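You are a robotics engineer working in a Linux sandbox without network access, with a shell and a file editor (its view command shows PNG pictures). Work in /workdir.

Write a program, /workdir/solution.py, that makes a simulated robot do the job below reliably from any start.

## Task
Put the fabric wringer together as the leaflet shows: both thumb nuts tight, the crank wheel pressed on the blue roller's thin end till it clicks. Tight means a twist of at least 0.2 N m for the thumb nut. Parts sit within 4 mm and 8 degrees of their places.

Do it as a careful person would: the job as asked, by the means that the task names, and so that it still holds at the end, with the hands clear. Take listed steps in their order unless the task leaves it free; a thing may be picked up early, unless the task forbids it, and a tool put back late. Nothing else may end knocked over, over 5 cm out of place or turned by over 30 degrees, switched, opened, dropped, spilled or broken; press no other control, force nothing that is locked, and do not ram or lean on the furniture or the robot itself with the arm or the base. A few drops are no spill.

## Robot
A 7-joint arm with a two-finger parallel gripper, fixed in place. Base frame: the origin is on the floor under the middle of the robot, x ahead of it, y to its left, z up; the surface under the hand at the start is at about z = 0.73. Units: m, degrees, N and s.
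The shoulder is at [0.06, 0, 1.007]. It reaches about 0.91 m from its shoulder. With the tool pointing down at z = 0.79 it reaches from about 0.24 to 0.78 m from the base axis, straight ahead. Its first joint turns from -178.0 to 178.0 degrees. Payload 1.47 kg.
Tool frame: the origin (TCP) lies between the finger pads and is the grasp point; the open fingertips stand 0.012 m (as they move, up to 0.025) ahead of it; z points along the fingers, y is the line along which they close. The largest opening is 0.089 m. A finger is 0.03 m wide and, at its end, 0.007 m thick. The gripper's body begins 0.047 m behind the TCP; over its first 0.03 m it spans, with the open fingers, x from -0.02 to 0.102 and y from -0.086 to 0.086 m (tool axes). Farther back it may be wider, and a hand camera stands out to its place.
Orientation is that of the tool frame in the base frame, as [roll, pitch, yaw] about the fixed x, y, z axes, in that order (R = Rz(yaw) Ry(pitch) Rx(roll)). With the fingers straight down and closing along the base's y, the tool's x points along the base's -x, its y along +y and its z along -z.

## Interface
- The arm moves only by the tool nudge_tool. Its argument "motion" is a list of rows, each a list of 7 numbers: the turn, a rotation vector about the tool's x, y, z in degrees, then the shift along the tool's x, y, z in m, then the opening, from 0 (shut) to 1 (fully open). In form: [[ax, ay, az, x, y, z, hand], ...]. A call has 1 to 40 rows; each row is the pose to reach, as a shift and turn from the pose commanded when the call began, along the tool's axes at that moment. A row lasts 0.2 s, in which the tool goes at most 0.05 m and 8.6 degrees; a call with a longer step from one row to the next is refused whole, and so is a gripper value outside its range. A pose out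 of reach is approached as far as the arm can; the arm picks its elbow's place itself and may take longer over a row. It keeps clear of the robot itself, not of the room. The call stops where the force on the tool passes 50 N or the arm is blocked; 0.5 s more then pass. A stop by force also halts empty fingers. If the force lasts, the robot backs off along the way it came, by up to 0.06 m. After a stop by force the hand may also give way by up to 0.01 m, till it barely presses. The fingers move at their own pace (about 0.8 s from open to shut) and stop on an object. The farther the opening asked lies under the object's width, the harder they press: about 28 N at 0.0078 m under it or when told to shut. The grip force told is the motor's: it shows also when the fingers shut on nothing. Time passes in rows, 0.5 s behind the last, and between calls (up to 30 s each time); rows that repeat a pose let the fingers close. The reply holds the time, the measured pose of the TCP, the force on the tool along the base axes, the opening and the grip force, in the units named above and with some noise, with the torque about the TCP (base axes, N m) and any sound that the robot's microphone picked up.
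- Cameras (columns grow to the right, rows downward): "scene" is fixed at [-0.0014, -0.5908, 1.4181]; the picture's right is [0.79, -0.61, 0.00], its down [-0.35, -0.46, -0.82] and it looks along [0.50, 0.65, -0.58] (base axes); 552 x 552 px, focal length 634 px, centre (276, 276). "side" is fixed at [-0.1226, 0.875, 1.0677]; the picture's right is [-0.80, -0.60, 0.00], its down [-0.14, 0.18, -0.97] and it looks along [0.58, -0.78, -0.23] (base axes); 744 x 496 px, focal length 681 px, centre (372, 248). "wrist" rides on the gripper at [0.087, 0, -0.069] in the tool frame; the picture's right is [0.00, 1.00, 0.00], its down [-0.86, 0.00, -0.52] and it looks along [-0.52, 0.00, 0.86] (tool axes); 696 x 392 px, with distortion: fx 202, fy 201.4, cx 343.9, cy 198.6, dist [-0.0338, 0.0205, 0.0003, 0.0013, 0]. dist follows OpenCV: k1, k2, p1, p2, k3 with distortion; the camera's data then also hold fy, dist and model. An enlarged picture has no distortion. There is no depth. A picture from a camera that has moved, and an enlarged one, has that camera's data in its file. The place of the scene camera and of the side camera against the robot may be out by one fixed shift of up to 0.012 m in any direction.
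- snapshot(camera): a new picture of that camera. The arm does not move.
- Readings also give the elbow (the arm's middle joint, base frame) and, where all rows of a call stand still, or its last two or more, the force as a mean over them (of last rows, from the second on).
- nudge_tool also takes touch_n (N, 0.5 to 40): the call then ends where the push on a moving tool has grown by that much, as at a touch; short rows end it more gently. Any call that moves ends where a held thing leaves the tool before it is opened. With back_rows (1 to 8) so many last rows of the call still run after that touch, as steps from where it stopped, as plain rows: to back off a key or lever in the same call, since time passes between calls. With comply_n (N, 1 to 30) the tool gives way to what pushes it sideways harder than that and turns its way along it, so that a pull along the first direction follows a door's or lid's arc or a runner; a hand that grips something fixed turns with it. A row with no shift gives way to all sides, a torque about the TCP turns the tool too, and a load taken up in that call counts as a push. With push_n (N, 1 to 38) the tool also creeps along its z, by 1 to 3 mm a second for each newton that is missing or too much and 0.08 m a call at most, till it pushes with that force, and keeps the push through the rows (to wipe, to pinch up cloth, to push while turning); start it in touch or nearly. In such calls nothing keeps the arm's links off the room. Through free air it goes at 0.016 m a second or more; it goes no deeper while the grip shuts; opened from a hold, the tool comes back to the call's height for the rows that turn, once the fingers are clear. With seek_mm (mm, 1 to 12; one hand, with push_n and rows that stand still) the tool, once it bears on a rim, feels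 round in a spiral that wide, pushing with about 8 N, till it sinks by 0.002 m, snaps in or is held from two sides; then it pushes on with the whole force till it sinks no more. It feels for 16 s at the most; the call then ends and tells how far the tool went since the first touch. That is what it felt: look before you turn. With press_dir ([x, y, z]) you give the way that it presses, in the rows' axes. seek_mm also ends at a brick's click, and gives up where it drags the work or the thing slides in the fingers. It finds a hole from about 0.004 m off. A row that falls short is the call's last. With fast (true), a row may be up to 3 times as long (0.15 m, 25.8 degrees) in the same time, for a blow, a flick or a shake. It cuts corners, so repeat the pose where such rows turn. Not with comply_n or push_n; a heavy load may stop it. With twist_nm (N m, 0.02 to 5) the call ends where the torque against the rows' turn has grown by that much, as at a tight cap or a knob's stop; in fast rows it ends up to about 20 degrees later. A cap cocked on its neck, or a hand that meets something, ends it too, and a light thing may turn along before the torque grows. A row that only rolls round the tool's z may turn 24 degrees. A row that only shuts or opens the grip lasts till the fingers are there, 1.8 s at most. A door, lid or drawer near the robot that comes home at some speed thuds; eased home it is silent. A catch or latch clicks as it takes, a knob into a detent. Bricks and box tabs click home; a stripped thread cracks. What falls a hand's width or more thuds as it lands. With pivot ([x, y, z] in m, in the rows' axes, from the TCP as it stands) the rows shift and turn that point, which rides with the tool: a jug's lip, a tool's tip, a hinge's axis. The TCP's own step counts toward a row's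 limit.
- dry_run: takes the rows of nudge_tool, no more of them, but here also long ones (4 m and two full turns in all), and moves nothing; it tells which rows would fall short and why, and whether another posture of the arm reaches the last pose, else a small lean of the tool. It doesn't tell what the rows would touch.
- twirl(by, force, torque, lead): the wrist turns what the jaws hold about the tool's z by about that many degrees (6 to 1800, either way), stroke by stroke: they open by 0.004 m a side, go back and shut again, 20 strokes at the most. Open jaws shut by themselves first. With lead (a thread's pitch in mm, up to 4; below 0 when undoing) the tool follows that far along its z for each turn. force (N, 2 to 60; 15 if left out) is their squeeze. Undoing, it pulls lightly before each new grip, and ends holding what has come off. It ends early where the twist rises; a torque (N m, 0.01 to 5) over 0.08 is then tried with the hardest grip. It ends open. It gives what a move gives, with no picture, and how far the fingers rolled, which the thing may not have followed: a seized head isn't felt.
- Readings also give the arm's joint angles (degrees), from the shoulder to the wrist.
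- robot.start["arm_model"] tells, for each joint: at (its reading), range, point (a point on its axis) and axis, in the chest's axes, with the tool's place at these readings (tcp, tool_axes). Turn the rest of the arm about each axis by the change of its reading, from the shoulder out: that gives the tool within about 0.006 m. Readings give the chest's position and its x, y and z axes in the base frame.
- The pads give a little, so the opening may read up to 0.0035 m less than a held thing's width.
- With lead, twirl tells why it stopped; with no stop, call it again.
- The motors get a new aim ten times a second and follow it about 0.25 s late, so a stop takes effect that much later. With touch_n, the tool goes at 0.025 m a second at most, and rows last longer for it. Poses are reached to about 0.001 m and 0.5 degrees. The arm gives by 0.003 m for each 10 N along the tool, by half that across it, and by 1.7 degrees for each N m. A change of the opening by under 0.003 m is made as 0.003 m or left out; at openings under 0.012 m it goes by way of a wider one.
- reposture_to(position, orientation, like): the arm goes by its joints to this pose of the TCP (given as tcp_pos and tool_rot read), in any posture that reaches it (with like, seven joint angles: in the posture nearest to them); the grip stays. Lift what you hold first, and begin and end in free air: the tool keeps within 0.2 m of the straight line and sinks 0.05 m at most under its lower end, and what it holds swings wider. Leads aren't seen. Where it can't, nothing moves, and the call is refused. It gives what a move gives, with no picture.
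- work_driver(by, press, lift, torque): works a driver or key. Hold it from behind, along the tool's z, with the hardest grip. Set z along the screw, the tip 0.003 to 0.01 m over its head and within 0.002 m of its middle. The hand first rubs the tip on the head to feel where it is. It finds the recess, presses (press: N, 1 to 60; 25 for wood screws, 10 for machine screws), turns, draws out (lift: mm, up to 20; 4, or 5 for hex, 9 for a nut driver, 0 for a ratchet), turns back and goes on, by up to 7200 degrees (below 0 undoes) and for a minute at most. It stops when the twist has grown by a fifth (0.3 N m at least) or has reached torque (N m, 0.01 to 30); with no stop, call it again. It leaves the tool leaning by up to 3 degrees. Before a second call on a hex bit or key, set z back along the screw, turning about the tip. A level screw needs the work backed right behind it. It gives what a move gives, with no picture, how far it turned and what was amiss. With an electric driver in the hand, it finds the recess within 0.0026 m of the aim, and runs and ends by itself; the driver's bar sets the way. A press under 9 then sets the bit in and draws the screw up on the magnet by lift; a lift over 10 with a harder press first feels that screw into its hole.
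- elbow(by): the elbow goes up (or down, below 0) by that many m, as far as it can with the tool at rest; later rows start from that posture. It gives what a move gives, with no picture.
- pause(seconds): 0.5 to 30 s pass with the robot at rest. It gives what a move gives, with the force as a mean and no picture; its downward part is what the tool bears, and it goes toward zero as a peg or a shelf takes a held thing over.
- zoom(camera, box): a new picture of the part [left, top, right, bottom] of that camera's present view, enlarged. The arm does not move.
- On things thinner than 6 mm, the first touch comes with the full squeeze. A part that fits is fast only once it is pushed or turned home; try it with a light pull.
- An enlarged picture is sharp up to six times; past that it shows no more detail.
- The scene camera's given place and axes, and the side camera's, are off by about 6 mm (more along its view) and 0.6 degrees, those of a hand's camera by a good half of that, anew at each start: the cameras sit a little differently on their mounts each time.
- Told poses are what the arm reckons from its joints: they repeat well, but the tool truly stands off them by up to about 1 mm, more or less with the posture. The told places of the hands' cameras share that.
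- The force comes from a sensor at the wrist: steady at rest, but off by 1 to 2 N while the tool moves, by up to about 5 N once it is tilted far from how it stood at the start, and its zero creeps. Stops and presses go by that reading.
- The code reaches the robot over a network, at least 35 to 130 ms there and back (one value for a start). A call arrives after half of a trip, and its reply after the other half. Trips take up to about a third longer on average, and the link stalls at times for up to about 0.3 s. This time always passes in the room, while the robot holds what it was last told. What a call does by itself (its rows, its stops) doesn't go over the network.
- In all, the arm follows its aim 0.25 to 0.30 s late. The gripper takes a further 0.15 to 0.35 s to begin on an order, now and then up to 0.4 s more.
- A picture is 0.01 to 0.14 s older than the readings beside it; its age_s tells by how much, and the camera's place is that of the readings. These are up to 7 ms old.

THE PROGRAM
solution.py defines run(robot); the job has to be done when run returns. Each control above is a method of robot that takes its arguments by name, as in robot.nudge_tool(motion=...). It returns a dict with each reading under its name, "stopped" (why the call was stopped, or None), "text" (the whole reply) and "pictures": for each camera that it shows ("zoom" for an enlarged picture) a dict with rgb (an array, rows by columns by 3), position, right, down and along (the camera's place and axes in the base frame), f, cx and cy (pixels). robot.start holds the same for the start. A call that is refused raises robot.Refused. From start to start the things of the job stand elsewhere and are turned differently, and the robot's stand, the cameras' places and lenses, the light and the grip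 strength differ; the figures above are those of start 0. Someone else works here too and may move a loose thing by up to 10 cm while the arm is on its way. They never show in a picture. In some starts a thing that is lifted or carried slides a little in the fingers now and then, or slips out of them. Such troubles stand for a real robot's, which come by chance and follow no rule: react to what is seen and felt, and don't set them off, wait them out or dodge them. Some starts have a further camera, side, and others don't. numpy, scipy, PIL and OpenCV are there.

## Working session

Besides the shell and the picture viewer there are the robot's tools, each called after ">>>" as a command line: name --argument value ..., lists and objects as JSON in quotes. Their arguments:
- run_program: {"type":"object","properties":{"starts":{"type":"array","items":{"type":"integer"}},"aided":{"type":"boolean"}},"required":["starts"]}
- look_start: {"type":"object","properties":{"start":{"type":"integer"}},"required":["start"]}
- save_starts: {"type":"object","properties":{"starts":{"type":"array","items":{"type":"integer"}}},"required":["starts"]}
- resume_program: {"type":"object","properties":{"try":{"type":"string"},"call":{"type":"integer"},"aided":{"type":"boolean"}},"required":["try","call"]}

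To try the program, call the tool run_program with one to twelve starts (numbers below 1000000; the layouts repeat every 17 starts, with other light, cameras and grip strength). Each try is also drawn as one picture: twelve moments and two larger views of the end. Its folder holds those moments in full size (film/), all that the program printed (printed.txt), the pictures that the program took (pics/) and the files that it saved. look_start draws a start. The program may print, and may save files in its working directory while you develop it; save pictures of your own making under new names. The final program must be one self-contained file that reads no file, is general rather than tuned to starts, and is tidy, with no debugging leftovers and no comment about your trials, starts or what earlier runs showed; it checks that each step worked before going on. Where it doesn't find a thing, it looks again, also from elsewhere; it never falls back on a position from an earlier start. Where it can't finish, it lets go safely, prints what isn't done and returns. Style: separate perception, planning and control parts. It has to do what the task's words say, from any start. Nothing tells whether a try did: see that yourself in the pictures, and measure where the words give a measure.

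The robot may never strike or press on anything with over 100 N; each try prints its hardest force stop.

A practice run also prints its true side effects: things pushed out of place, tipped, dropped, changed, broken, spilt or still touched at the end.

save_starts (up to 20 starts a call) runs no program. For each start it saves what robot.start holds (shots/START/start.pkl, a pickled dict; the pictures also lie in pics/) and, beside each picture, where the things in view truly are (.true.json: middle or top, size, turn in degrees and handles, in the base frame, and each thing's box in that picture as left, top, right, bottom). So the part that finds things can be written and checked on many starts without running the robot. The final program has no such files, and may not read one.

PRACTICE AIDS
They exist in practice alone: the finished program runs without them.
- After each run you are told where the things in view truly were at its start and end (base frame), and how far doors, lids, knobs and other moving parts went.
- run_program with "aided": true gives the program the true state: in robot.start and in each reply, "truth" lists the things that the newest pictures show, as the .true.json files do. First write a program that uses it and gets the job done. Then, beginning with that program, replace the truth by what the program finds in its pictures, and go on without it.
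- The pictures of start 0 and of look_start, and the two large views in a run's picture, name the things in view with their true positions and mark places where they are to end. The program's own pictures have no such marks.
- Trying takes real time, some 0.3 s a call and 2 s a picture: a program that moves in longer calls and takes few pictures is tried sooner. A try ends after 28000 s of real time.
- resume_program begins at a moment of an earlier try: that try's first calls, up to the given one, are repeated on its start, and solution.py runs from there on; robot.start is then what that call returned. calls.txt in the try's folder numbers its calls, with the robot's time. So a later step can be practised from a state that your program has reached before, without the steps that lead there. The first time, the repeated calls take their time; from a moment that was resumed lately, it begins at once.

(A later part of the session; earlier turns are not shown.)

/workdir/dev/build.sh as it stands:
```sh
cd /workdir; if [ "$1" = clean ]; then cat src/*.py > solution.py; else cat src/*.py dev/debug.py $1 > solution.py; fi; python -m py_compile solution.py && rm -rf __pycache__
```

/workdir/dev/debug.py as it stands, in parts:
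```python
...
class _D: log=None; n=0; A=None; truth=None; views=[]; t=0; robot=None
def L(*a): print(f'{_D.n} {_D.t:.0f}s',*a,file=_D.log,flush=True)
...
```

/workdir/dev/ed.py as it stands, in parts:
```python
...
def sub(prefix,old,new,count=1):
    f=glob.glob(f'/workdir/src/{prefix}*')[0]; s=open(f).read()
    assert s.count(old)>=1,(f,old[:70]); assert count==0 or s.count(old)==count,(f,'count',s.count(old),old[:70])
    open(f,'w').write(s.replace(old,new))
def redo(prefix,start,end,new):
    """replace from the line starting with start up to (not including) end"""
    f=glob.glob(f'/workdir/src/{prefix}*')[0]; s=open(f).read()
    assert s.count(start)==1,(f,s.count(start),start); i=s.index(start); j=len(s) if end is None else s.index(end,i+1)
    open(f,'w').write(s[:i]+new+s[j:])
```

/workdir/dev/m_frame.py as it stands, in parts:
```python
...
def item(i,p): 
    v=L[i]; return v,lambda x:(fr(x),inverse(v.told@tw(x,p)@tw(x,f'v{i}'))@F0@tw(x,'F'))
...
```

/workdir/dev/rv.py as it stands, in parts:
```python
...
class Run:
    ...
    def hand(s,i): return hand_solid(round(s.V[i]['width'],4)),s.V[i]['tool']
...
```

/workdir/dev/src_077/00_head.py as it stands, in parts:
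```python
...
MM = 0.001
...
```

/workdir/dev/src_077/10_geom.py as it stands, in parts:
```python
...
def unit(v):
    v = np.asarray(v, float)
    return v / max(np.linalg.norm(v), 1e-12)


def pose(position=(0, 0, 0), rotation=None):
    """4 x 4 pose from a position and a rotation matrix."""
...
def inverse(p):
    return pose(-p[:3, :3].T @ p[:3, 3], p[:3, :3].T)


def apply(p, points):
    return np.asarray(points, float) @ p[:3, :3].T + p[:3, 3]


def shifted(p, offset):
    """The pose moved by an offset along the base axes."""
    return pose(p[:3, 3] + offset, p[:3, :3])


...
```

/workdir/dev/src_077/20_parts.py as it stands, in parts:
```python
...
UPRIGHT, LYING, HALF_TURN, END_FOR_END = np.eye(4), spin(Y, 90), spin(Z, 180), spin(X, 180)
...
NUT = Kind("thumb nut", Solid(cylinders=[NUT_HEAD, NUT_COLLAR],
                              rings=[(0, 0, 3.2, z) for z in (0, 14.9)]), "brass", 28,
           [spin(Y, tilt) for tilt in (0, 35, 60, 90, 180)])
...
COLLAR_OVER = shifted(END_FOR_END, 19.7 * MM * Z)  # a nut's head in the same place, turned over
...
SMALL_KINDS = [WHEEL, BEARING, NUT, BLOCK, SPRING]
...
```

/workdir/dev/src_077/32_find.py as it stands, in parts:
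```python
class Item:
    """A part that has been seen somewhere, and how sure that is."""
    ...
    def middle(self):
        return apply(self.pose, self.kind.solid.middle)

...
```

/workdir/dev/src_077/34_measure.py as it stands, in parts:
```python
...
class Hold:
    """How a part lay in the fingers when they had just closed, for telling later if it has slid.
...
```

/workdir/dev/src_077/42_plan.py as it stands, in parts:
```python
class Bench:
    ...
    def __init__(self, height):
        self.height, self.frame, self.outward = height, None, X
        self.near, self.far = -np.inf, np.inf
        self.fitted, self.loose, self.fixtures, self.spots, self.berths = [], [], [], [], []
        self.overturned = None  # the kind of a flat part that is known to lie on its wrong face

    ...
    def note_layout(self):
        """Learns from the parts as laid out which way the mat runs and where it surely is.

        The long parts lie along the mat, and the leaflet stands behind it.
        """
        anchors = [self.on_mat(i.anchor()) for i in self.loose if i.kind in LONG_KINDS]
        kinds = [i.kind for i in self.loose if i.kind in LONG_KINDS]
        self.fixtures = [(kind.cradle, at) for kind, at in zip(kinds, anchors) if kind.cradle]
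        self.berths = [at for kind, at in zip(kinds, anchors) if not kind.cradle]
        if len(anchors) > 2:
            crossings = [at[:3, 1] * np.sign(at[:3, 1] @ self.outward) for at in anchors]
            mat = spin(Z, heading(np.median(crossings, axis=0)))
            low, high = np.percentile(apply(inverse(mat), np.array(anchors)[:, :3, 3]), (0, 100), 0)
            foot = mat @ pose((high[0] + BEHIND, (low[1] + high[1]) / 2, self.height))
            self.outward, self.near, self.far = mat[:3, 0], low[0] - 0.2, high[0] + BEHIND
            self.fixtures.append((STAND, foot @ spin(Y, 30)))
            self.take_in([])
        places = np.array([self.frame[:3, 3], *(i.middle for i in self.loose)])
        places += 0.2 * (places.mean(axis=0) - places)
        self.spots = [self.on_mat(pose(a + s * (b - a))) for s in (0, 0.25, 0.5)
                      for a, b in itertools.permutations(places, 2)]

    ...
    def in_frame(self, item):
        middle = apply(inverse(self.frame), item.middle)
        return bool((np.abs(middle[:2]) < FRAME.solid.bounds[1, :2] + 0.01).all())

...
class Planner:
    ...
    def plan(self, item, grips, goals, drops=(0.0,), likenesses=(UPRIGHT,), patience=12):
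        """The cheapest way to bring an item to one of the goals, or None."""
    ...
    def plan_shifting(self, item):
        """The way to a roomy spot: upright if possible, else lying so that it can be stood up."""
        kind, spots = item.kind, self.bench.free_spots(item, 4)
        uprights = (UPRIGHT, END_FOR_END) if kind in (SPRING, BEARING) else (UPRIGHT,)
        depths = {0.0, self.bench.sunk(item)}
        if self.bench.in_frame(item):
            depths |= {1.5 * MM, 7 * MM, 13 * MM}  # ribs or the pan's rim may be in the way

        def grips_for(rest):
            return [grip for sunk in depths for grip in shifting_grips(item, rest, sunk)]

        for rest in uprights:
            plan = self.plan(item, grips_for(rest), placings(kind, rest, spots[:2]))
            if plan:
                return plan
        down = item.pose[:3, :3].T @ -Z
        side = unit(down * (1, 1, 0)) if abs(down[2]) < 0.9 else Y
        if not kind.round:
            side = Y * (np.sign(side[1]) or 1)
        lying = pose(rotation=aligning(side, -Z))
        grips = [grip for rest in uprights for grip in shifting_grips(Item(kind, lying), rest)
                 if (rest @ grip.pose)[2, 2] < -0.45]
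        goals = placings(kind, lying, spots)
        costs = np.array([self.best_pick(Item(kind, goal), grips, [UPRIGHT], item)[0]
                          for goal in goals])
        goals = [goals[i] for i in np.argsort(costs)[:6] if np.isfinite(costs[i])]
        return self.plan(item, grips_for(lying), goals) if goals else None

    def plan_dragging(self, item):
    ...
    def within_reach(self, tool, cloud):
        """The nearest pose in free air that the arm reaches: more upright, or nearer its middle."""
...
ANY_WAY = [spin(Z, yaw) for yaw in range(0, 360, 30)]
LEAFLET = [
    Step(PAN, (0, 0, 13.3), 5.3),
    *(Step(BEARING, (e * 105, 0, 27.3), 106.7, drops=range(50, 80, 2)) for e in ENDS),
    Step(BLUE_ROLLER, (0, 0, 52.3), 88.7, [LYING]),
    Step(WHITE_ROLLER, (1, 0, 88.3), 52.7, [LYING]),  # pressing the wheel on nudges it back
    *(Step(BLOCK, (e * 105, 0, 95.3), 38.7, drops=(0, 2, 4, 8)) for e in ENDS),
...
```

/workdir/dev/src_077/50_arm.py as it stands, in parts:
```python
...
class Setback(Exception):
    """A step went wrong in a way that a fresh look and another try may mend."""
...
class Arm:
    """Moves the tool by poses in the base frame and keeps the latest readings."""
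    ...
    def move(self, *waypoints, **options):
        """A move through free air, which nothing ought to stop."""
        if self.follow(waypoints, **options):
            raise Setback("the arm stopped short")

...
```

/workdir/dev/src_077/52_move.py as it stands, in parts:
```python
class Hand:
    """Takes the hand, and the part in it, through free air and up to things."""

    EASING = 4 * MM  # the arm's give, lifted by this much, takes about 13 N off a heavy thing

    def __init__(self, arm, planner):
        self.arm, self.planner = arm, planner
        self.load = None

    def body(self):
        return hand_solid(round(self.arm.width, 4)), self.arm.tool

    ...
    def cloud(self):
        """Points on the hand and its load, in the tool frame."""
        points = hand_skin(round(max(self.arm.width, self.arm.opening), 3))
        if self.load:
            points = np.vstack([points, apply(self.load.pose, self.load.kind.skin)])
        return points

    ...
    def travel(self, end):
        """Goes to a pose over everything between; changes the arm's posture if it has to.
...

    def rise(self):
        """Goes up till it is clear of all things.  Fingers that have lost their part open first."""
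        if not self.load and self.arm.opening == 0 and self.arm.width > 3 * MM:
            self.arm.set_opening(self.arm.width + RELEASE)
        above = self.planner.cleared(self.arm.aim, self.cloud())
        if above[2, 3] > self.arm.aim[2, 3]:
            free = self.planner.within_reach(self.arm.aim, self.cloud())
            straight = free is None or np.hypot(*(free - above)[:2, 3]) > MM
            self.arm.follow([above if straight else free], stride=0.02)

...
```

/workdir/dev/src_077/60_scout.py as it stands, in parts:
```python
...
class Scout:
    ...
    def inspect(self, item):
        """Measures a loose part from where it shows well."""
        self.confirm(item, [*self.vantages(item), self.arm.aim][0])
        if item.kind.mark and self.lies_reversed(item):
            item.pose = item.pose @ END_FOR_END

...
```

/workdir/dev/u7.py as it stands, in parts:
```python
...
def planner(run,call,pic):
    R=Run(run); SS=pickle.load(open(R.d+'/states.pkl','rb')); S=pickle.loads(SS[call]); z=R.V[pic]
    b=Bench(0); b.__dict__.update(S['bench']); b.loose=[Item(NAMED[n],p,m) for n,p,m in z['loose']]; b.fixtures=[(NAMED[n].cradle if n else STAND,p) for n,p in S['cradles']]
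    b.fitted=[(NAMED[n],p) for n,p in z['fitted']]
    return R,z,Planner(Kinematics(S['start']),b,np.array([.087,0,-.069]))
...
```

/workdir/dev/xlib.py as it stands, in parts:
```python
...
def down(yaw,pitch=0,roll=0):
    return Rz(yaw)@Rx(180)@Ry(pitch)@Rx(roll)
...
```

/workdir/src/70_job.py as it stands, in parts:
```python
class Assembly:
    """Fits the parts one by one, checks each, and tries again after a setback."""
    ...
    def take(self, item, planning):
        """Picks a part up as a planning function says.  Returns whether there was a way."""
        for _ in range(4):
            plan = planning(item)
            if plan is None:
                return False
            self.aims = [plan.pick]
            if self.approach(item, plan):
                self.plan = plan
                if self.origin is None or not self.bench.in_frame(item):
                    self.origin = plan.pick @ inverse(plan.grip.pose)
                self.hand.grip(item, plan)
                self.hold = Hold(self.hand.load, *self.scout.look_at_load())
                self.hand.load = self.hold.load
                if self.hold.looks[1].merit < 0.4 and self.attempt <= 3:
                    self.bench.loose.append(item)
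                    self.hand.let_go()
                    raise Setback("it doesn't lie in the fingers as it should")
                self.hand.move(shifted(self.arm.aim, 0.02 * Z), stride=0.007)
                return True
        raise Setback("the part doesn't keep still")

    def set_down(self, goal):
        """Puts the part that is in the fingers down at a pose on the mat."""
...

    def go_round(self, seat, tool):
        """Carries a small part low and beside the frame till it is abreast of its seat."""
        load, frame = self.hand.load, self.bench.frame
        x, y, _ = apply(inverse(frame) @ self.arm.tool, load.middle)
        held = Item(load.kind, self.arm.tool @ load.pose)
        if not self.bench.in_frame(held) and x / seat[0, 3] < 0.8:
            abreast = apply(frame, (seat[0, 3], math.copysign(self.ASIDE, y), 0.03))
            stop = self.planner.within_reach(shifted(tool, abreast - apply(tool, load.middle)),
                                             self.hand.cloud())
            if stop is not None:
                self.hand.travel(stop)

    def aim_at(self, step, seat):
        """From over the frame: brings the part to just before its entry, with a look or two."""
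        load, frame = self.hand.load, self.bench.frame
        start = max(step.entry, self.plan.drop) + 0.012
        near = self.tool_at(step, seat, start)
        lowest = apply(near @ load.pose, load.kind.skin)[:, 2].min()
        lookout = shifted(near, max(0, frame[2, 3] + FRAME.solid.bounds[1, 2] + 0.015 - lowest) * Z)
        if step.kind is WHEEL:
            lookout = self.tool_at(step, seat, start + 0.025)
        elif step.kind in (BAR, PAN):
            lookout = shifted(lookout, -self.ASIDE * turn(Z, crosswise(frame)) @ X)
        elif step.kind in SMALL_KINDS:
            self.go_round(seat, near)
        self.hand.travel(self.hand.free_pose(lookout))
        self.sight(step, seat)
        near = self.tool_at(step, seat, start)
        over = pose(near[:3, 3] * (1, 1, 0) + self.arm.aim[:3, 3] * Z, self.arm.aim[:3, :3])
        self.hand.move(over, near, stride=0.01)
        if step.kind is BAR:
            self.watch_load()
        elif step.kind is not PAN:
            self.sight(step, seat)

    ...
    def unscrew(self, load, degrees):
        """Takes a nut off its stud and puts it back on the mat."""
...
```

```bash
cd /workdir; cat dev/debug.py; cat dev/x_11.py; cat dev/x_nut.py; cat dev/tlib.py | head -60
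```

```text
# ---------------- development logging ----------------
import time as _time, pickle as _pickle, traceback as _tb, sys as _sys, os as _os
np.set_printoptions(precision=1,suppress=True,linewidth=200)
class _D: log=None; n=0; A=None; truth=None; views=[]; t=0; robot=None
def L(*a): print(f'{_D.n} {_D.t:.0f}s',*a,file=_D.log,flush=True)
_KIND={'wringer frame':FRAME,'drip pan':PAN,'blue drive roller':BLUE_ROLLER,'white roller':WHITE_ROLLER,'top bar':BAR,'brass bearing':BEARING,'pressure block':BLOCK,'red spring':SPRING,'guide rod':ROD,'thumb nut':NUT,'crank wheel':WHEEL}
class _Robot:
    def __init__(s,r): s.r=r; s.start=r.start; s.Refused=r.Refused
    def __getattr__(s,name):
        def call(**k):
            r=getattr(s.r,name)(**k); _D.n+=1; _D.t=r.get('time_s',_D.t)
            if name=='zoom':
                if 'truth' in r: _D.truth=r['truth'] if isinstance(r['truth'],list) else r['truth']['things']
                z=r['pictures']['zoom']; A=_D.A
                _D.views.append(dict(n=_D.n,pic={q:z[q] for q in z if q!='rgb'},tool=A.arm.tool,width=A.arm.width,mount=A.scout.camera.mount,balance=A.scout.camera.balance,frame=A.bench.frame,height=A.bench.height,
                  fitted=[(q.name,p) for q,p in A.bench.fitted],loose=[(i.kind.name,i.pose,i.merit) for i in A.bench.loose],load=A.hand.load and (A.hand.load.kind.name,A.hand.load.pose),truth=_D.truth,by=_sys._getframe(3).f_code.co_name))
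            odd=[l for l in r.get('text','').split('\n') if l.startswith('heard') or 'out of reach' in l or 'leant' in l or (l.startswith('hardest') and l!=getattr(_D,'hard',''))]
            for l in odd:
                if l.startswith('hardest'): _D.hard=l
            if (r.get('stopped') and 'as much as was asked' not in r['stopped']) or (odd and name!='dry_run'): L('  !',name,r.get('stopped'),*odd)
            if name=='dry_run' and 'every row is in reach' not in r['text']: L('  dry',r['text'][:160])
            return r
        return call
def _true(kind,near):
    c=[t for t in _D.truth or [] if _KIND.get(t['name']) is kind]
    if not c: return ''
    t=min(c,key=lambda t:np.linalg.norm(t['centre']-near)); return f"true{(t['centre']-near)*1e3} tilt{t['tilt']}"
def _wrap(cls,name,after=None,before=None):
    f=getattr(cls,name) if cls else globals()[name]
    def g(*a,**k):
        b=before(*a,**k) if before else None
        r=f(*a,**k)
        if after: after(r,b,*a,**k)
        return r
    setattr(cls,name,g) if cls else globals().__setitem__(name,g)
def _d(a,b): m=inverse(a)@b; return f'{m[:3,3]*1e3}{rotation_vector(m[:3,:3])}'
def _tilt(T): return round(angle_between(T[:3,2],-Z))
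def _fr(s):
    p=inverse(_D.A.bench.frame)@s.tool if _D.A.bench.frame is not None else s.tool
    return p[:3,3]*1e3
_wrap(Scout,'calibrate',lambda r,b,s,f:L('calib',_d(np.eye(4),s.camera.mount),s.bench.frame[:3,3]*1e3))
_wrap(Scout,'touch_base',lambda r,b,s:L('touch',_d(np.eye(4),s.camera.mount),s.bench.frame[:3,3]*1e3))
_wrap(Scout,'survey',lambda r,b,s,*a,**k:L('survey',*[f'{i.kind.name.split()[-1]}{i.merit*100:.0f}' for i in s.bench.loose]))
_wrap(Scout,'confirm',lambda r,b,s,i,o:L(' confirm',i.kind.name,f'pic{len(_D.views)-1}',_d(b,i.pose),'up',round(i.pose[2,2],2),'z',round((i.pose[2,3]-s.bench.height)*1e3,1),_true(i.kind,i.middle)),lambda s,i,o:i.pose)

def _ml(r,l,T,tag):
    mid=np.vstack(l.kind.room.hulls); mid=(mid.min(0)+mid.max(0))/2; c=[t for t in _D.truth or [] if _KIND.get(t['name']) is l.kind]; e=''
    if c: t=min(c,key=lambda t:np.linalg.norm(t['centre']-T[:3,3])); e=f"true{(apply(inverse(T),t['centre'])-apply(r.pose,mid))*1e3} tilt{t['tilt']}"
    L('  load',f'pic{len(_D.views)-1}',round(r.merit,2),_d(pose(.015*Z),r.pose@inverse(l.pose)@pose(.015*Z)),e,tag)
_wrap(Hold,'__init__',lambda r,b,s,l,v,T,*a:_ml(s.load,l,T,f'hold {s.looks[1].merit:.2f}'))
_wrap(Hold,'review',lambda r,b,s,v,T,*a:_ml(r[0],s.load,T,'SLID' if r[1] else ''))
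_wrap(None,'locate',lambda r,b,*a:L('  locate',r and (r.kind.name,round(float(r.merit),2))))
_refine=refine
def refine(item,*a,**k):
    r=_refine(item,*a,**k); _D.last=r; return r
_wrap(Scout,'track_frame',lambda r,b,s,v,*a:L('  frame',f'pic{len(_D.views)-1}',round(_D.last.merit,2),round(_D.last.share,2),_d(b,_D.last.pose)),lambda s,v,*a:s.bench.frame)
_D.rec=[]
_wrap(None,'recognise',lambda r,b,*a:_D.rec.append((len(_D.views)-1,r.merit)))
def _sf(r,b,s,st):
    per={}
    for p,m in _D.rec: per.setdefault(p,[]).append(m)
    _D.rec=[]
    L(' fitted',st.kind.name,round(r[0],2),r[1] and _d(s.bench.frame@st.seats[0],r[1].pose),*[f'pic{p}:{m[0]:.2f}/{max(m[1:]):.2f}' for p,m in per.items()],_true(st.kind,apply(s.bench.frame@st.seats[0],st.kind.solid.middle)))
_wrap(Scout,'sight_fitted',_sf)
_wrap(Arm,'feel',lambda r,b,s,t,*a:L('  feel',r,'from',b[0],'at',_fr(s),'off',_D.A.bench.frame[:3,:3].T@(s.tool[:3,3]-t[:3,3])*1e3,'F',s.force-b[1],'T',np.round((s.torque-b[2])*100),'w',s.width),lambda s,t,*a:(_D.A.bench.frame[:3,:3].T@(s.tool[:3,3]-s.aim[:3,3])*1e3,s.force,s.torque))
_wrap(Arm,'push',lambda r,b,s,d,n,k=0:L('  push',n,k,s.text.split('stopped')[-1][:150].replace('\n',' ') if k else '','at',_fr(s),'F',s.force-b[0],'T',np.round((s.torque-b[1])*100),'turn',rotation_vector(s.tool[:3,:3]@b[2][:3,:3].T),'w',s.width),lambda s,*a:(s.force,s.torque,s.tool))
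_wrap(Assembly,'ease_in',lambda r,b,s,st,seat,rise:L('  ease',r,round(rise*1e3,1),(apply(inverse(s.bench.frame)@s.arm.tool,s.hand.load.pose[:3,3])-seat[:3,3])*1e3))
_wrap(Arm,'twirl',lambda r,b,s,*a:L('  twirl',r,_fr(s),))
_wrap(Arm,'reposture',lambda r,b,s,*a:L('  reposture',r,s.joints))
_wrap(Hand,'grip',None,lambda s,i,p:L(' pick',i.kind.name,'cost',round(p.cost,1),'tilt',_tilt(p.pick),_tilt(p.goal@p.grip.pose),'drop',round(p.drop*1e3),'open',round(p.opening*1e3),s.arm.joints.round()))
_NAMED={k.name:k for k in [FRAME]+LONG_KINDS+SMALL_KINDS}
_D.states={}; _D.resume=None
def _items(l): return [(i.kind.name,i.pose,i.merit) for i in l]
def _state(A):
    b=A.bench; c=A.scout.camera
    return dict(start=_D.start,tool0=_D.tool0,mount=c.mount,balance=c.balance,bench={k:v for k,v in b.__dict__.items() if k not in('fitted','loose','fixtures','overturned')},
      fitted=[(k.name,p) for k,p in b.fitted],loose=_items(b.loose),doubted=_items(A.scout.doubted),
      cradles=[(next((k.name for k in LONG_KINDS if k.cradle is s),None),p) for s,p in b.fixtures],aim=A.arm.aim,opening=A.arm.opening)
def _step(s,st):
    L('STEP',st.kind.name,s.attempt)
    if not s.hand.load: _D.states[_D.n]=_pickle.dumps(_state(s))
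_wrap(Assembly,'fit',None,_step)
_wrap(Assembly,'take_note',None,lambda s,e:L('SETBACK',_sys.exc_info()[1],[f.name for f in _tb.extract_tb(_sys.exc_info()[2]) if f.name!='g'][1:]))
_init=Assembly.__init__
def _i(s,r):
    S=_D.resume; _D.A=s
    if S is None:
        w=r.start['pictures']['wrist']
        _D.start={k:r.start[k] for k in('arm_model','chest position','chest axes')}; _D.start['pictures']={'wrist':{k:w[k] for k in w if k!='rgb'}}
        _init(s,r); _D.tool0=s.arm.tool; return
    _D.start=S['start']; _D.tool0=S['tool0']
    r.start={**r.r.pause(seconds=0.5),**S['start']}; _D.n+=1; r.start['pictures']={'wrist':{**S['start']['pictures']['wrist'],'rgb':np.full((392,696,3),128,np.uint8)}}
    _init(s,r); c=s.scout.camera; c.told=inverse(S['tool0'])@c.lens.told; s.planner.eye=c.told[:3,3]; c.mount=S['mount']; c.balance=S['balance']
    b=s.bench; b.__dict__.update(S['bench']); b.fitted=[(_NAMED[n],p) for n,p in S['fitted']]
    b.loose,s.scout.doubted=([Item(_NAMED[n],p,m) for n,p,m in S[k]] for k in('loose','doubted'))
    b.fixtures=[(_NAMED[n].cradle if n else STAND,p) for n,p in S['cradles']]; s.arm.aim=S['aim']; s.arm.opening=S['opening']
    s.get_ready=lambda:None
Assembly.__init__=_i
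_run=run
def run(robot):
    _D.log=open('log.txt','w'); t0=_time.time()
    try: _run(_Robot(robot))
    finally:
        _pickle.dump(_D.views,open('views.pkl','wb')); _pickle.dump(_D.states,open('states.pkl','wb')); print('real',round(_time.time()-t0),'cpu',round(_time.process_time()))
_wrap(Hand,'drag',lambda r,b,s,i,t,w:L(' drag',i.kind.name,w*1e3))
_wrap(Scout,'inspect',None,lambda s,i:L(' inspect',i.kind.name))
_wrap(Assembly,'set_down',None,lambda s,g:L(' set_down',g[:3,3]*1e3))
_wrap(Scout,'refind_frame',lambda r,b,s:L(' refind',_d(b,s.bench.frame)),lambda s:s.bench.frame)
_wrap(Scout,'feel_floor',lambda r,b,s:L('  floor',round(r*1e3,1)))
_wrap(Arm,'rub',lambda r,b,s,*a:L('  rub',_fr(s),s.force-b),lambda s,*a:s.force)
_wrap(Assembly,'turn_wringer',lambda r,b,s,g:L(' turned',_d(g,s.bench.frame),_true(FRAME,s.bench.frame[:3,3]+.08*Z)))
_wrap(None,'skew',lambda r,b,*a:L('  skew',round(r,1),a,_D.A.arm.force,_D.A.arm.torque))
_wrap(Scout,'search_wringer',lambda r,b,s,k:L('in wringer',*[f'{i.kind.name.split()[-1]}{i.merit*100:.0f}{apply(inverse(s.bench.frame),i.middle)*1e3}{_true(k,i.middle)}' for i in s.bench.loose if i.kind is k]))
_fit=Assembly.fit
def _skip(s,st):
    if _D.resume is not None and LEAFLET.index(st)<len(s.bench.fitted): return
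    _fit(s,st)
Assembly.fit=_skip
_wrap(Sighting,'presence',lambda r,b,s:L('  presence',round(r,2)))
_wrap(Scout,'lies_reversed',lambda r,b,s,i:L(' reversed',r))
_wrap(None,'way_up',lambda r,b,n,vs,sc:L('  way_up',round(r[2,2],2),[round(float((Sighting.of(v,COLLAR,min(r,r@COLLAR_OVER,key=lambda a:a[2,2]),screens=h).found(.6*MM)[0]**2).mean()),2) for v,h in zip(vs,sc)]))
_fit2=Assembly.fit
def _f(s,st):
    if LEAFLET.index(st) in(1,2,3): _fit2(s,st)
Assembly.fit=_f
_lr=Scout.lies_reversed; _D.forced=False
def _l(s,i):
    r=_lr(s,i)
    if not _D.forced: _D.forced=True; return not r
    return r
Scout.lies_reversed=_l
def _fit(s,st):
    for step in [q for q in LEAFLET if q.kind is NUT]:
        nut=s.bench.frame@step.seats[0]; g=fitting_grips(NUT)[0]
        T=pose(nut[:3,3],turn(Z,crosswise(s.bench.frame)+180))@pose(g.pose[:3,3],downward(0)); T=pose(T[:3,3],downward(crosswise(s.bench.frame)))
        s.arm.opening=.04; s.hand.descend(T); s.arm.set_opening(0)
        s.arm.follow([s.arm.aim],hold=3); t0=s.arm.torque[2]
        for a in (2,2,2,2,2,2):
            s.arm.follow([s.arm.aim@spin(Z,a)],hold=4); print('turn',a,'torque',round(s.arm.torque[2]-t0,3),'yaw',round(heading(s.arm.tool[:3,0]),1))
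        s.arm.follow([s.arm.aim@spin(Z,-3)],hold=2)
        s.hand.let_go()
        s.scout.stand(nut[:3,3],crosswise(s.bench.frame),.3); s.scout.look([nut[:3,3]]); print([(t['centre'],t['yaw']) for t in _D.truth if 'nut' in t['name']])
    raise SystemExit
Assembly.fit=_fit
_r2=run
def run(robot):
    try: _r2(robot)
    except SystemExit: print('enough')
import pickle
def down(yaw,pitch=0,roll=0): return turn(Z,yaw)@turn(X,180)@turn(Y,pitch)@turn(X,roll)
def tip(w): return 0.012+math.sqrt(0.055**2-(0.035465-(0.0889-w)/2)**2)-0.042039
class T:
    def __init__(s,robot):
        s.r=robot; s.n=0; s.up(robot.start); s.aim=s.tool.copy(); s.hand=min(1,s.w/0.0888); s.log=[]; s.quiet=3
    def up(s,r):
        s.last=r; s.n+=1; s.tool=pose(r['tcp_pos'],Rotation.from_euler('xyz',r['tool_rot'],degrees=True).as_matrix()); s.w=r['grip_width']; s.F=np.array(r.get('mean force') or r['ft_force']); return r
    def say(s,tag,r):
        extra=[l for l in r['text'].split('\n') if not any(l.startswith(k) for k in ('time_s','tcp_pos','tool_rot','ft_force','wrist_t','grip','joint','elbow','chest','mean force','truth'))]
        ex=' | '.join(l for l in extra if not l.startswith(('stopped in row','stops so far')) and l.strip())
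        st=(r['stopped'] or '').replace('the force on the tool changed by as much as was asked','TOUCH').split('; the commanded')[0].replace('stopped in ','')
        if s.quiet>98 and tag.startswith("go"): return
        if s.quiet and not st and not ex and np.linalg.norm(s.F)<s.quiet and tag.startswith('go'): return
        p=(apply(inverse(F),s.tool[:3,3])*1000).round(1).tolist()
        print(tag.split(' [')[0],p,'F',s.F.round(1).tolist(),'T',r['wrist_torque'],'w',r['grip_width'],round(r['gripper_force']),st[:200],ex[:400],'#',s.n)
    def path(s,poses,w=None,step=0.04,ang=8,hold=0,tag='go',**k):
        if w is not None: s.hand=float(np.clip(w/0.0888,0,1))
        P=[]; a=s.aim
        for b in poses:
            d,g=gap_between(a,b); n=max(1,math.ceil(max(d/step,g/ang)-1e-6)); rv=rotation_vector(a[:3,:3].T@b[:3,:3])
            P+=[pose(a[:3,3]+(b[:3,3]-a[:3,3])*i/n,a[:3,:3]@Rotation.from_rotvec(rv*i/n,degrees=True).as_matrix()) for i in range(1,n+1)]; a=b
        P+=[P[-1]]*hold
        while P:
            Q,P=P[:40],P[40:]
            rows=[[*map(float,rotation_vector(m[:3,:3])),*map(float,m[:3,3]),s.hand] for m in (inverse(s.aim)@p for p in Q)]
            r=s.up(s.r.nudge_tool(motion=rows,**k)); s.say(f'{tag} {np.round(Q[-1][:3,3],4).tolist()} {k or ""}',r)
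            if r['stopped'] or any(x in k for x in('push_n','comply_n')): s.aim=s.tool.copy(); break
            s.aim=Q[-1].copy()
        return r
    def go(s,p=None,R=None,**k):
        return s.path([pose(s.aim[:3,3] if p is None else p,s.aim[:3,:3] if R is None else R)],**k)
    def by(s,d,**k): return s.go(s.aim[:3,3]+d,**k)
    def grip(s,w): return s.go(w=w,tag='grip')
    def sync(s):
        e=s.tool[:3,3]-s.aim[:3,3]; s.aim[:3,3]+=e-np.clip(e,-.0005,.0005)
    def pause(s,t=0.6):
        r=s.up(s.r.pause(seconds=t)); s.say('pause',r); return r
    def rep(s,p,R,like=None):
        k={} if like is None else dict(like=[float(v) for v in like])
        r=s.up(s.r.reposture_to(position=[float(v) for v in p],orientation=[float(v) for v in Rotation.from_matrix(R).as_euler('xyz',degrees=True)],**k))
        s.say('rep',r); s.aim=pose(p,R); return r
    def zoom(s,cam,P,half,name=''):
        if cam=='wrist':
            c=np.array([[0,1,0],[-.8564,0,-.5165],[-.5165,0,.8564]])@(apply(inverse(s.tool),P)-[0.087,0,-0.069]); f,cx,cy,W,H=202,344,198,696,392
        else:
            z=pickle.load(open('/workdir/shots/%d/start.pkl'%START,'rb'))['pictures'][cam] if cam not in s.r.start.get('pictures',{}) else s.r.start['pictures'][cam]
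            c=np.array([z['right'],z['down'],z['along']])@(np.array(P)-z['position']); f,cx,cy=z['f'],z['cx'],z['cy']; H,W=z['rgb'].shape[:2]
        u=cx+f*c[0]/c[2]; v=cy+f*c[1]/c[2]; h=min(max(f*half/c[2],H/12),H/2-1); w=h*W/H
        l=min(max(u-w,0),W-2*w); t=min(max(v-h,0),H-2*h)
        r=s.r.zoom(camera=cam,box=[float(x) for x in(l,t,l+2*w,t+2*h)]); z=r['pictures']['zoom']
        s.log.append((name,s.tool[:3,3].copy(),s.tool[:3,:3].copy(),z)); cv2.imwrite(f'z{len(s.log)-1:02d}_{name}.png',z['rgb'][:,:,::-1])
        s.n+=1; return r
    def where(s,name,near,cam='scene'):
        r=s.r.snapshot(camera=cam); s.n+=1; L=r['truth'] if isinstance(r['truth'],list) else r['truth']['things']
        t=min((t for t in L if name in t['name']),key=lambda t:np.linalg.norm(np.array(t['centre'][:2])-near[:2])); print('   AT',t['name'],t['centre'],t['yaw'],t['tilt']); return t
    def truth(s,r,names):
        for t in r.get('truth',[]) if isinstance(r.get('truth'),list) else r.get('truth',{}).get('things',[]):
            if any(n in t['name'] for n in names): print('   TRUE',t['name'],t['centre'],t['yaw'],t['tilt'],t['foot_top_z'])
    def done(s):
```

```bash
cd /workdir/dev; cat > e_83.py <<'E'
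from ed import *
sub('42',"""        self.near, self.far = -np.inf, np.inf
""","""        self.near, self.brink, self.far = -np.inf, -np.inf, np.inf
""")
sub('42',"""        places = np.array([self.frame[:3, 3], *(i.middle for i in self.loose)])
        places += 0.2""","""        places = np.array([self.frame[:3, 3], *(i.middle for i in self.loose)])
        self.brink = (places @ self.outward).min()
        places += 0.2""")
sub('42',"""        return self.plan(item, grips_for(lying), goals) if goals else None
""","""        likenesses = ANY_WAY if kind.round and abs(down[2]) > 0.99 else [UPRIGHT]
        return self.plan(item, grips_for(lying), goals, likenesses=likenesses) if goals else None
""")
sub('52',"""    def rise(self):
""","""    def draw_in(self):
        \"\"\"Takes the load in from the table's edge, if it is near it and there is a low way.\"\"\"
        bench, here = self.planner.bench, self.arm.aim
        short = bench.brink + self.INLAND - here[:3, 3] @ bench.outward
        if short > 0.015:
            stop = self.planner.within_reach(shifted(here, short * bench.outward), self.cloud())
            if stop is not None and stop[2, 3] < here[2, 3] + 0.04:
                self.travel(stop)

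    def rise(self):
""")
sub('52',"""    EASING = 4 * MM""","""    INLAND = 0.08  # a small part is carried this far behind the foremost one as laid out
    EASING = 4 * MM""")
sub('70',"""                self.hand.move(shifted(self.arm.aim, 0.02 * Z), stride=0.007)
                return True
""","""                self.hand.move(shifted(self.arm.aim, 0.02 * Z), stride=0.007)
                if item.kind in SMALL_KINDS:
                    self.hand.draw_in()
                return True
""")
redo('70','    def go_round(self','    def aim_at',"""    def go_round(self, seat, tool):
        \"\"\"Carries a small part low and beside the frame till it is next to its seat.\"\"\"
        load, frame, end = self.hand.load, self.bench.frame, seat[0, 3]
        x, y, _ = apply(inverse(frame) @ self.arm.tool, load.middle)
        held = Item(load.kind, self.arm.tool @ load.pose)
        if not self.bench.in_frame(held) and math.hypot(x - end, y) > 1.3 * self.ASIDE:
            away = unit(np.array([max(0, x / end - 1) * end, y, 0]))
            beside = apply(frame, self.ASIDE * away + (end, 0, 0.03))
            stop = self.planner.within_reach(shifted(tool, beside - apply(tool, load.middle)),
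                                             self.hand.cloud())
            if stop is not None:
                self.hand.travel(stop)

""")
E
python3 e_83.py; grep -n "^def unit" -A6 ../src/10_geom.py; grep -n "class Kind" -A32 ../src/20_parts.py
```

```text
13:def unit(v):
14-    v = np.asarray(v, float)
15-    return v / max(np.linalg.norm(v), 1e-12)
16-
17-
18-def pose(position=(0, 0, 0), rotation=None):
19-    """4 x 4 pose from a position and a rotation matrix."""
89:class Kind:
90-    """A sort of part.
91-
92-    across: its width between the fingers.  rests: the ways in which it may lie on a table, the
93-    usual one first.  likenesses: the turns after which it is as good as before.  patch: for a
94-    long part, the length, width and height of its coloured top.  mark: what tells its ends apart.
95-    cradle: what it is laid out on.  room: the space to keep clear of, if more than the solid.
96-    """
97-
98-    def __init__(self, name, solid, colour, across, rests, likenesses=(), patch=None, mark=None,
99-                 cradle=None, room=None):
100-        self.name, self.solid, self.colour, self.across = name, solid, colour, across * MM
101-        self.mark, self.cradle, self.room = mark, cradle, room or solid
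102-        hull = np.vstack(self.room.hulls)
103-        self.rests = [shifted(rest, -Z * apply(rest, hull)[:, 2].min()) for rest in rests]
104-        self.round = not len(solid.low)
105-        self.reversible = bool(likenesses)
106-        self.likenesses = [like @ spin(Z, roll) for like in (UPRIGHT, *likenesses)
107-                           for roll in range(0, 360, 10 if self.round else 360)]
108-        self.patch = None if patch is None else np.array(patch) * MM
109-        self.skin = self.room.skin(6 * MM)
110-
111-
112-def cradle_solid(half_length, height):
113-    chocks = [(e * (half_length - 18), e * half_length, -22, 22, 0, height) for e in ENDS]
114-    return Solid(plain_boxes=[(-half_length, half_length, -26, 26, 0, 6), *chocks])
115-
116-
117-STAND = Solid(plain_boxes=[(0, 10, -380, 380, 40, 320)])  # the leaflet, before it is leant back
118-BEHIND = 115 * MM  # how far behind the last of the long parts the leaflet stands
119-FRAME = Kind("frame", frame_solid(), "green", 14, [UPRIGHT], patch=(242, 116, 14),
120-             mark=Solid(lines=ARROWS, plain_boxes=[BASE_PLATE]))
121-BAR_SEAT = pose(134 * MM * Z)
```

```bash
cd /workdir; cat > dev/x_13.py <<'E'
# bar, then: nut 1 goes on upside down (deceived) and has to come off; nut 2 is unscrewed once tight
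_way=way_up; _D.deceive=False; _D.stage=0
def way_up(n,v,s):
    r=_way(n,v,s)
    return r@COLLAR_OVER if _D.deceive else r
_rev=Hold.review
def _r(s,*a): return (s.load,False) if _D.deceive else _rev(s,*a)
Hold.review=_r
_loc=locate
def locate(item,*a,**k):
    r=_loc(item,*a,**k)
    if _D.deceive and r is not None and r.kind is NUT and abs(r.pose[2,2])<=.7 and r.pose[:3,2]@item.pose[:3,2]<0: r.pose=r.pose@COLLAR_OVER
    return r
_uns=Assembly.unscrew
def _u(s,load,deg):
    _D.deceive=False; L('UNSCREW',deg,s.arm.width)
    for o in getattr(_D,'other',[]): o.kind=NUT
    _uns(s,load,deg); L('UNSCREWED',s.hand.load,s.arm.width)
Assembly.unscrew=_u
_tw=Arm.twirl
def _t(s,*a):
    r=_tw(s,*a); L('   text',s.width,[l for l in s.text.splitlines() if 'roll' in l or 'stop' in l]); return r
Arm.twirl=_t
_ti=Assembly.tighten
def _tt(s,seat):
    load=s.hand.load; _ti(s,seat)
    if _D.stage==2:
        _D.stage=3; s.unscrew(load,2200); raise Setback('forced')
Assembly.tighten=_tt
_fit3=Assembly.fit
def _f(s,st):
    n=LEAFLET.index(st)
    if n not in (9,10,11): return
    if n==10 and _D.stage==0:
        _D.stage=1; _D.deceive=True
        nuts=[i for i in s.bench.loose if i.kind is NUT]; item=max(nuts,key=lambda i:i.middle@s.bench.outward)
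        s.scout.inspect(item); L('FLIPPING'); s.attempt=5
        for _ in range(3):
            if item.pose[2,2]>.95: break
            if s.take(item,s.planner.plan_shifting): s.set_down(s.plan.goal)
            else: L('NO WAY'); break
            item=s.bench.loose[-1]
        s.attempt=1; s.origin=None
        _D.other=[i for i in s.bench.loose if i.kind is NUT and i is not item]
        for o in _D.other: o.kind=_DUMMY
    if n==11 and _D.stage==1: _D.stage=2
    _fit3(s,st)
_DUMMY=copy.copy(NUT)
Assembly.fit=_f
Assembly.TRIES=4
E
bash dev/build.sh dev/x_13.py
```

```text
(no output)
```

>>> run_program --starts '[170,172]' --aided true

```text
start 170: the program ran to its end; ended at 1716 s after 439 calls; force stops 0; side effects: none; picture: runs/078_start170/film.png
truly, at the start (base frame, m): wringer frame middle [0.499, 0.102, 0.819], turned -90.0 degrees; drip pan middle [0.438, -0.228, 0.747], turned -90.0 degrees; blue drive roller middle [0.489, 0.397, 0.764], turned 180.0 degrees; white roller middle [0.561, 0.407, 0.764], turned 180.0 degrees; top bar middle [0.389, 0.407, 0.745], turned -90.0 degrees; brass bearing middle [0.404, 0.214, 0.748], turned -45.0 degrees; pressure block middle [0.28, 0.197, 0.752], turned 60.0 degrees; red spring middle [0.292, 0.11, 0.749], turned -168.0 degrees; guide rod middle [0.523, -0.198, 0.757], turned 0.0 degrees; brass bearing middle [0.297, 0.074, 0.748], turned -68.0 degrees; pressure block middle [0.393, 0.116, 0.752], turned -91.0 degrees; red spring middle [0.482, -0.05, 0.749], turned -165.0 degrees; guide rod middle [0.571, -0.198, 0.757], turned 0.0 degrees; thumb nut middle [0.408, -0.019, 0.746], turned -84.0 degrees; thumb nut middle [0.343, -0.172, 0.746], turned -90.0 degrees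; crank wheel middle [0.295, -0.039, 0.767], turned -177.0 degrees
truly, at the end (base frame, m): wringer frame middle [0.498, 0.102, 0.819], turned -90.0 degrees; drip pan middle [0.438, -0.228, 0.747], turned -90.0 degrees; blue drive roller middle [0.489, 0.397, 0.764], turned 180.0 degrees; white roller middle [0.561, 0.407, 0.764], turned 180.0 degrees; top bar middle [0.499, 0.103, 0.879], turned -90.0 degrees; brass bearing middle [0.404, 0.214, 0.748], turned -45.0 degrees; pressure block middle [0.28, 0.197, 0.752], turned 60.0 degrees; red spring middle [0.292, 0.11, 0.749], turned -168.0 degrees; guide rod middle [0.523, -0.198, 0.757], turned 0.0 degrees; brass bearing middle [0.297, 0.074, 0.748], turned -68.0 degrees; pressure block middle [0.393, 0.116, 0.752], turned -91.0 degrees; red spring middle [0.482, -0.05, 0.749], turned -165.0 degrees; guide rod middle [0.571, -0.198, 0.757], turned 0.0 degrees; thumb nut middle [0.48, 0.207, 0.892], turned 17.0 degrees; thumb nut middle [0.516, -0.003, 0.892], turned -72.0 degrees; crank wheel middle [0.295, -0.039, 0.767], turned -177.0 degrees
thumb nut: the hand can't get at it
thumb nut: the hand can't get at it
thumb nut: the part left the fingers
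thumb nut: forced
Not fitted: blue roller, white roller, pressure block, pressure block, spring, spring, top bar, thumb nut, thumb nut, guide rod, guide rod, crank wheel
real 2632 cpu 102

start 172: the program ran to its end; ended at 1569 s after 419 calls; force stops 0; side effects: none; picture: runs/078_start172/film.png
truly, at the start (base frame, m): wringer frame middle [0.61, 0.076, 0.819], turned -179.0 degrees; drip pan middle [0.587, -0.34, 0.747], turned -91.0 degrees; blue drive roller middle [0.645, 0.284, 0.764], turned 179.0 degrees; white roller middle [0.717, 0.293, 0.764], turned 179.0 degrees; top bar middle [0.545, 0.296, 0.745], turned -91.0 degrees; brass bearing middle [0.45, 0.059, 0.748], turned 42.0 degrees; pressure block middle [0.451, 0.14, 0.752], turned -154.0 degrees; red spring middle [0.576, -0.177, 0.749], turned 109.0 degrees; guide rod middle [0.673, -0.311, 0.757], turned -1.0 degrees; brass bearing middle [0.56, -0.038, 0.748], turned -5.0 degrees; pressure block middle [0.642, -0.103, 0.752], turned 96.0 degrees; red spring middle [0.405, -0.127, 0.74], turned 167.0 degrees; guide rod middle [0.721, -0.312, 0.757], turned -1.0 degrees; thumb nut middle [0.54, -0.09, 0.746], turned 111.0 degrees; thumb nut middle [0.429, 0.002, 0.746], turned -61.0 degrees; crank wheel middle [0.487, -0.379, 0.767], turned -91.0 degrees
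truly, at the end (base frame, m): wringer frame middle [0.609, 0.076, 0.819], turned -180.0 degrees; drip pan middle [0.588, -0.34, 0.747], turned -91.0 degrees; blue drive roller middle [0.645, 0.284, 0.764], turned 179.0 degrees; white roller middle [0.717, 0.293, 0.764], turned 179.0 degrees; top bar middle [0.609, 0.075, 0.879], turned -180.0 degrees; brass bearing middle [0.45, 0.059, 0.748], turned 42.0 degrees; pressure block middle [0.451, 0.14, 0.752], turned -154.0 degrees; red spring middle [0.577, -0.177, 0.749], turned 109.0 degrees; guide rod middle [0.673, -0.311, 0.757], turned -1.0 degrees; brass bearing middle [0.56, -0.038, 0.748], turned -5.0 degrees; pressure block middle [0.642, -0.103, 0.752], turned 96.0 degrees; red spring middle [0.405, -0.127, 0.74], turned 167.0 degrees; guide rod middle [0.721, -0.312, 0.757], turned -1.0 degrees; thumb nut middle [0.714, 0.094, 0.892], turned 59.0 degrees; thumb nut middle [0.505, 0.057, 0.892], turned -97.0 degrees; crank wheel middle [0.487, -0.379, 0.767], turned -91.0 degrees
thumb nut: the part left the fingers
thumb nut: it has slid in the fingers
thumb nut: it has slid in the fingers
thumb nut: forced
Not fitted: blue roller, white roller, pressure block, pressure block, spring, spring, top bar, thumb nut, thumb nut, guide rod, guide rod, crank wheel
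real 2454 cpu 62
```

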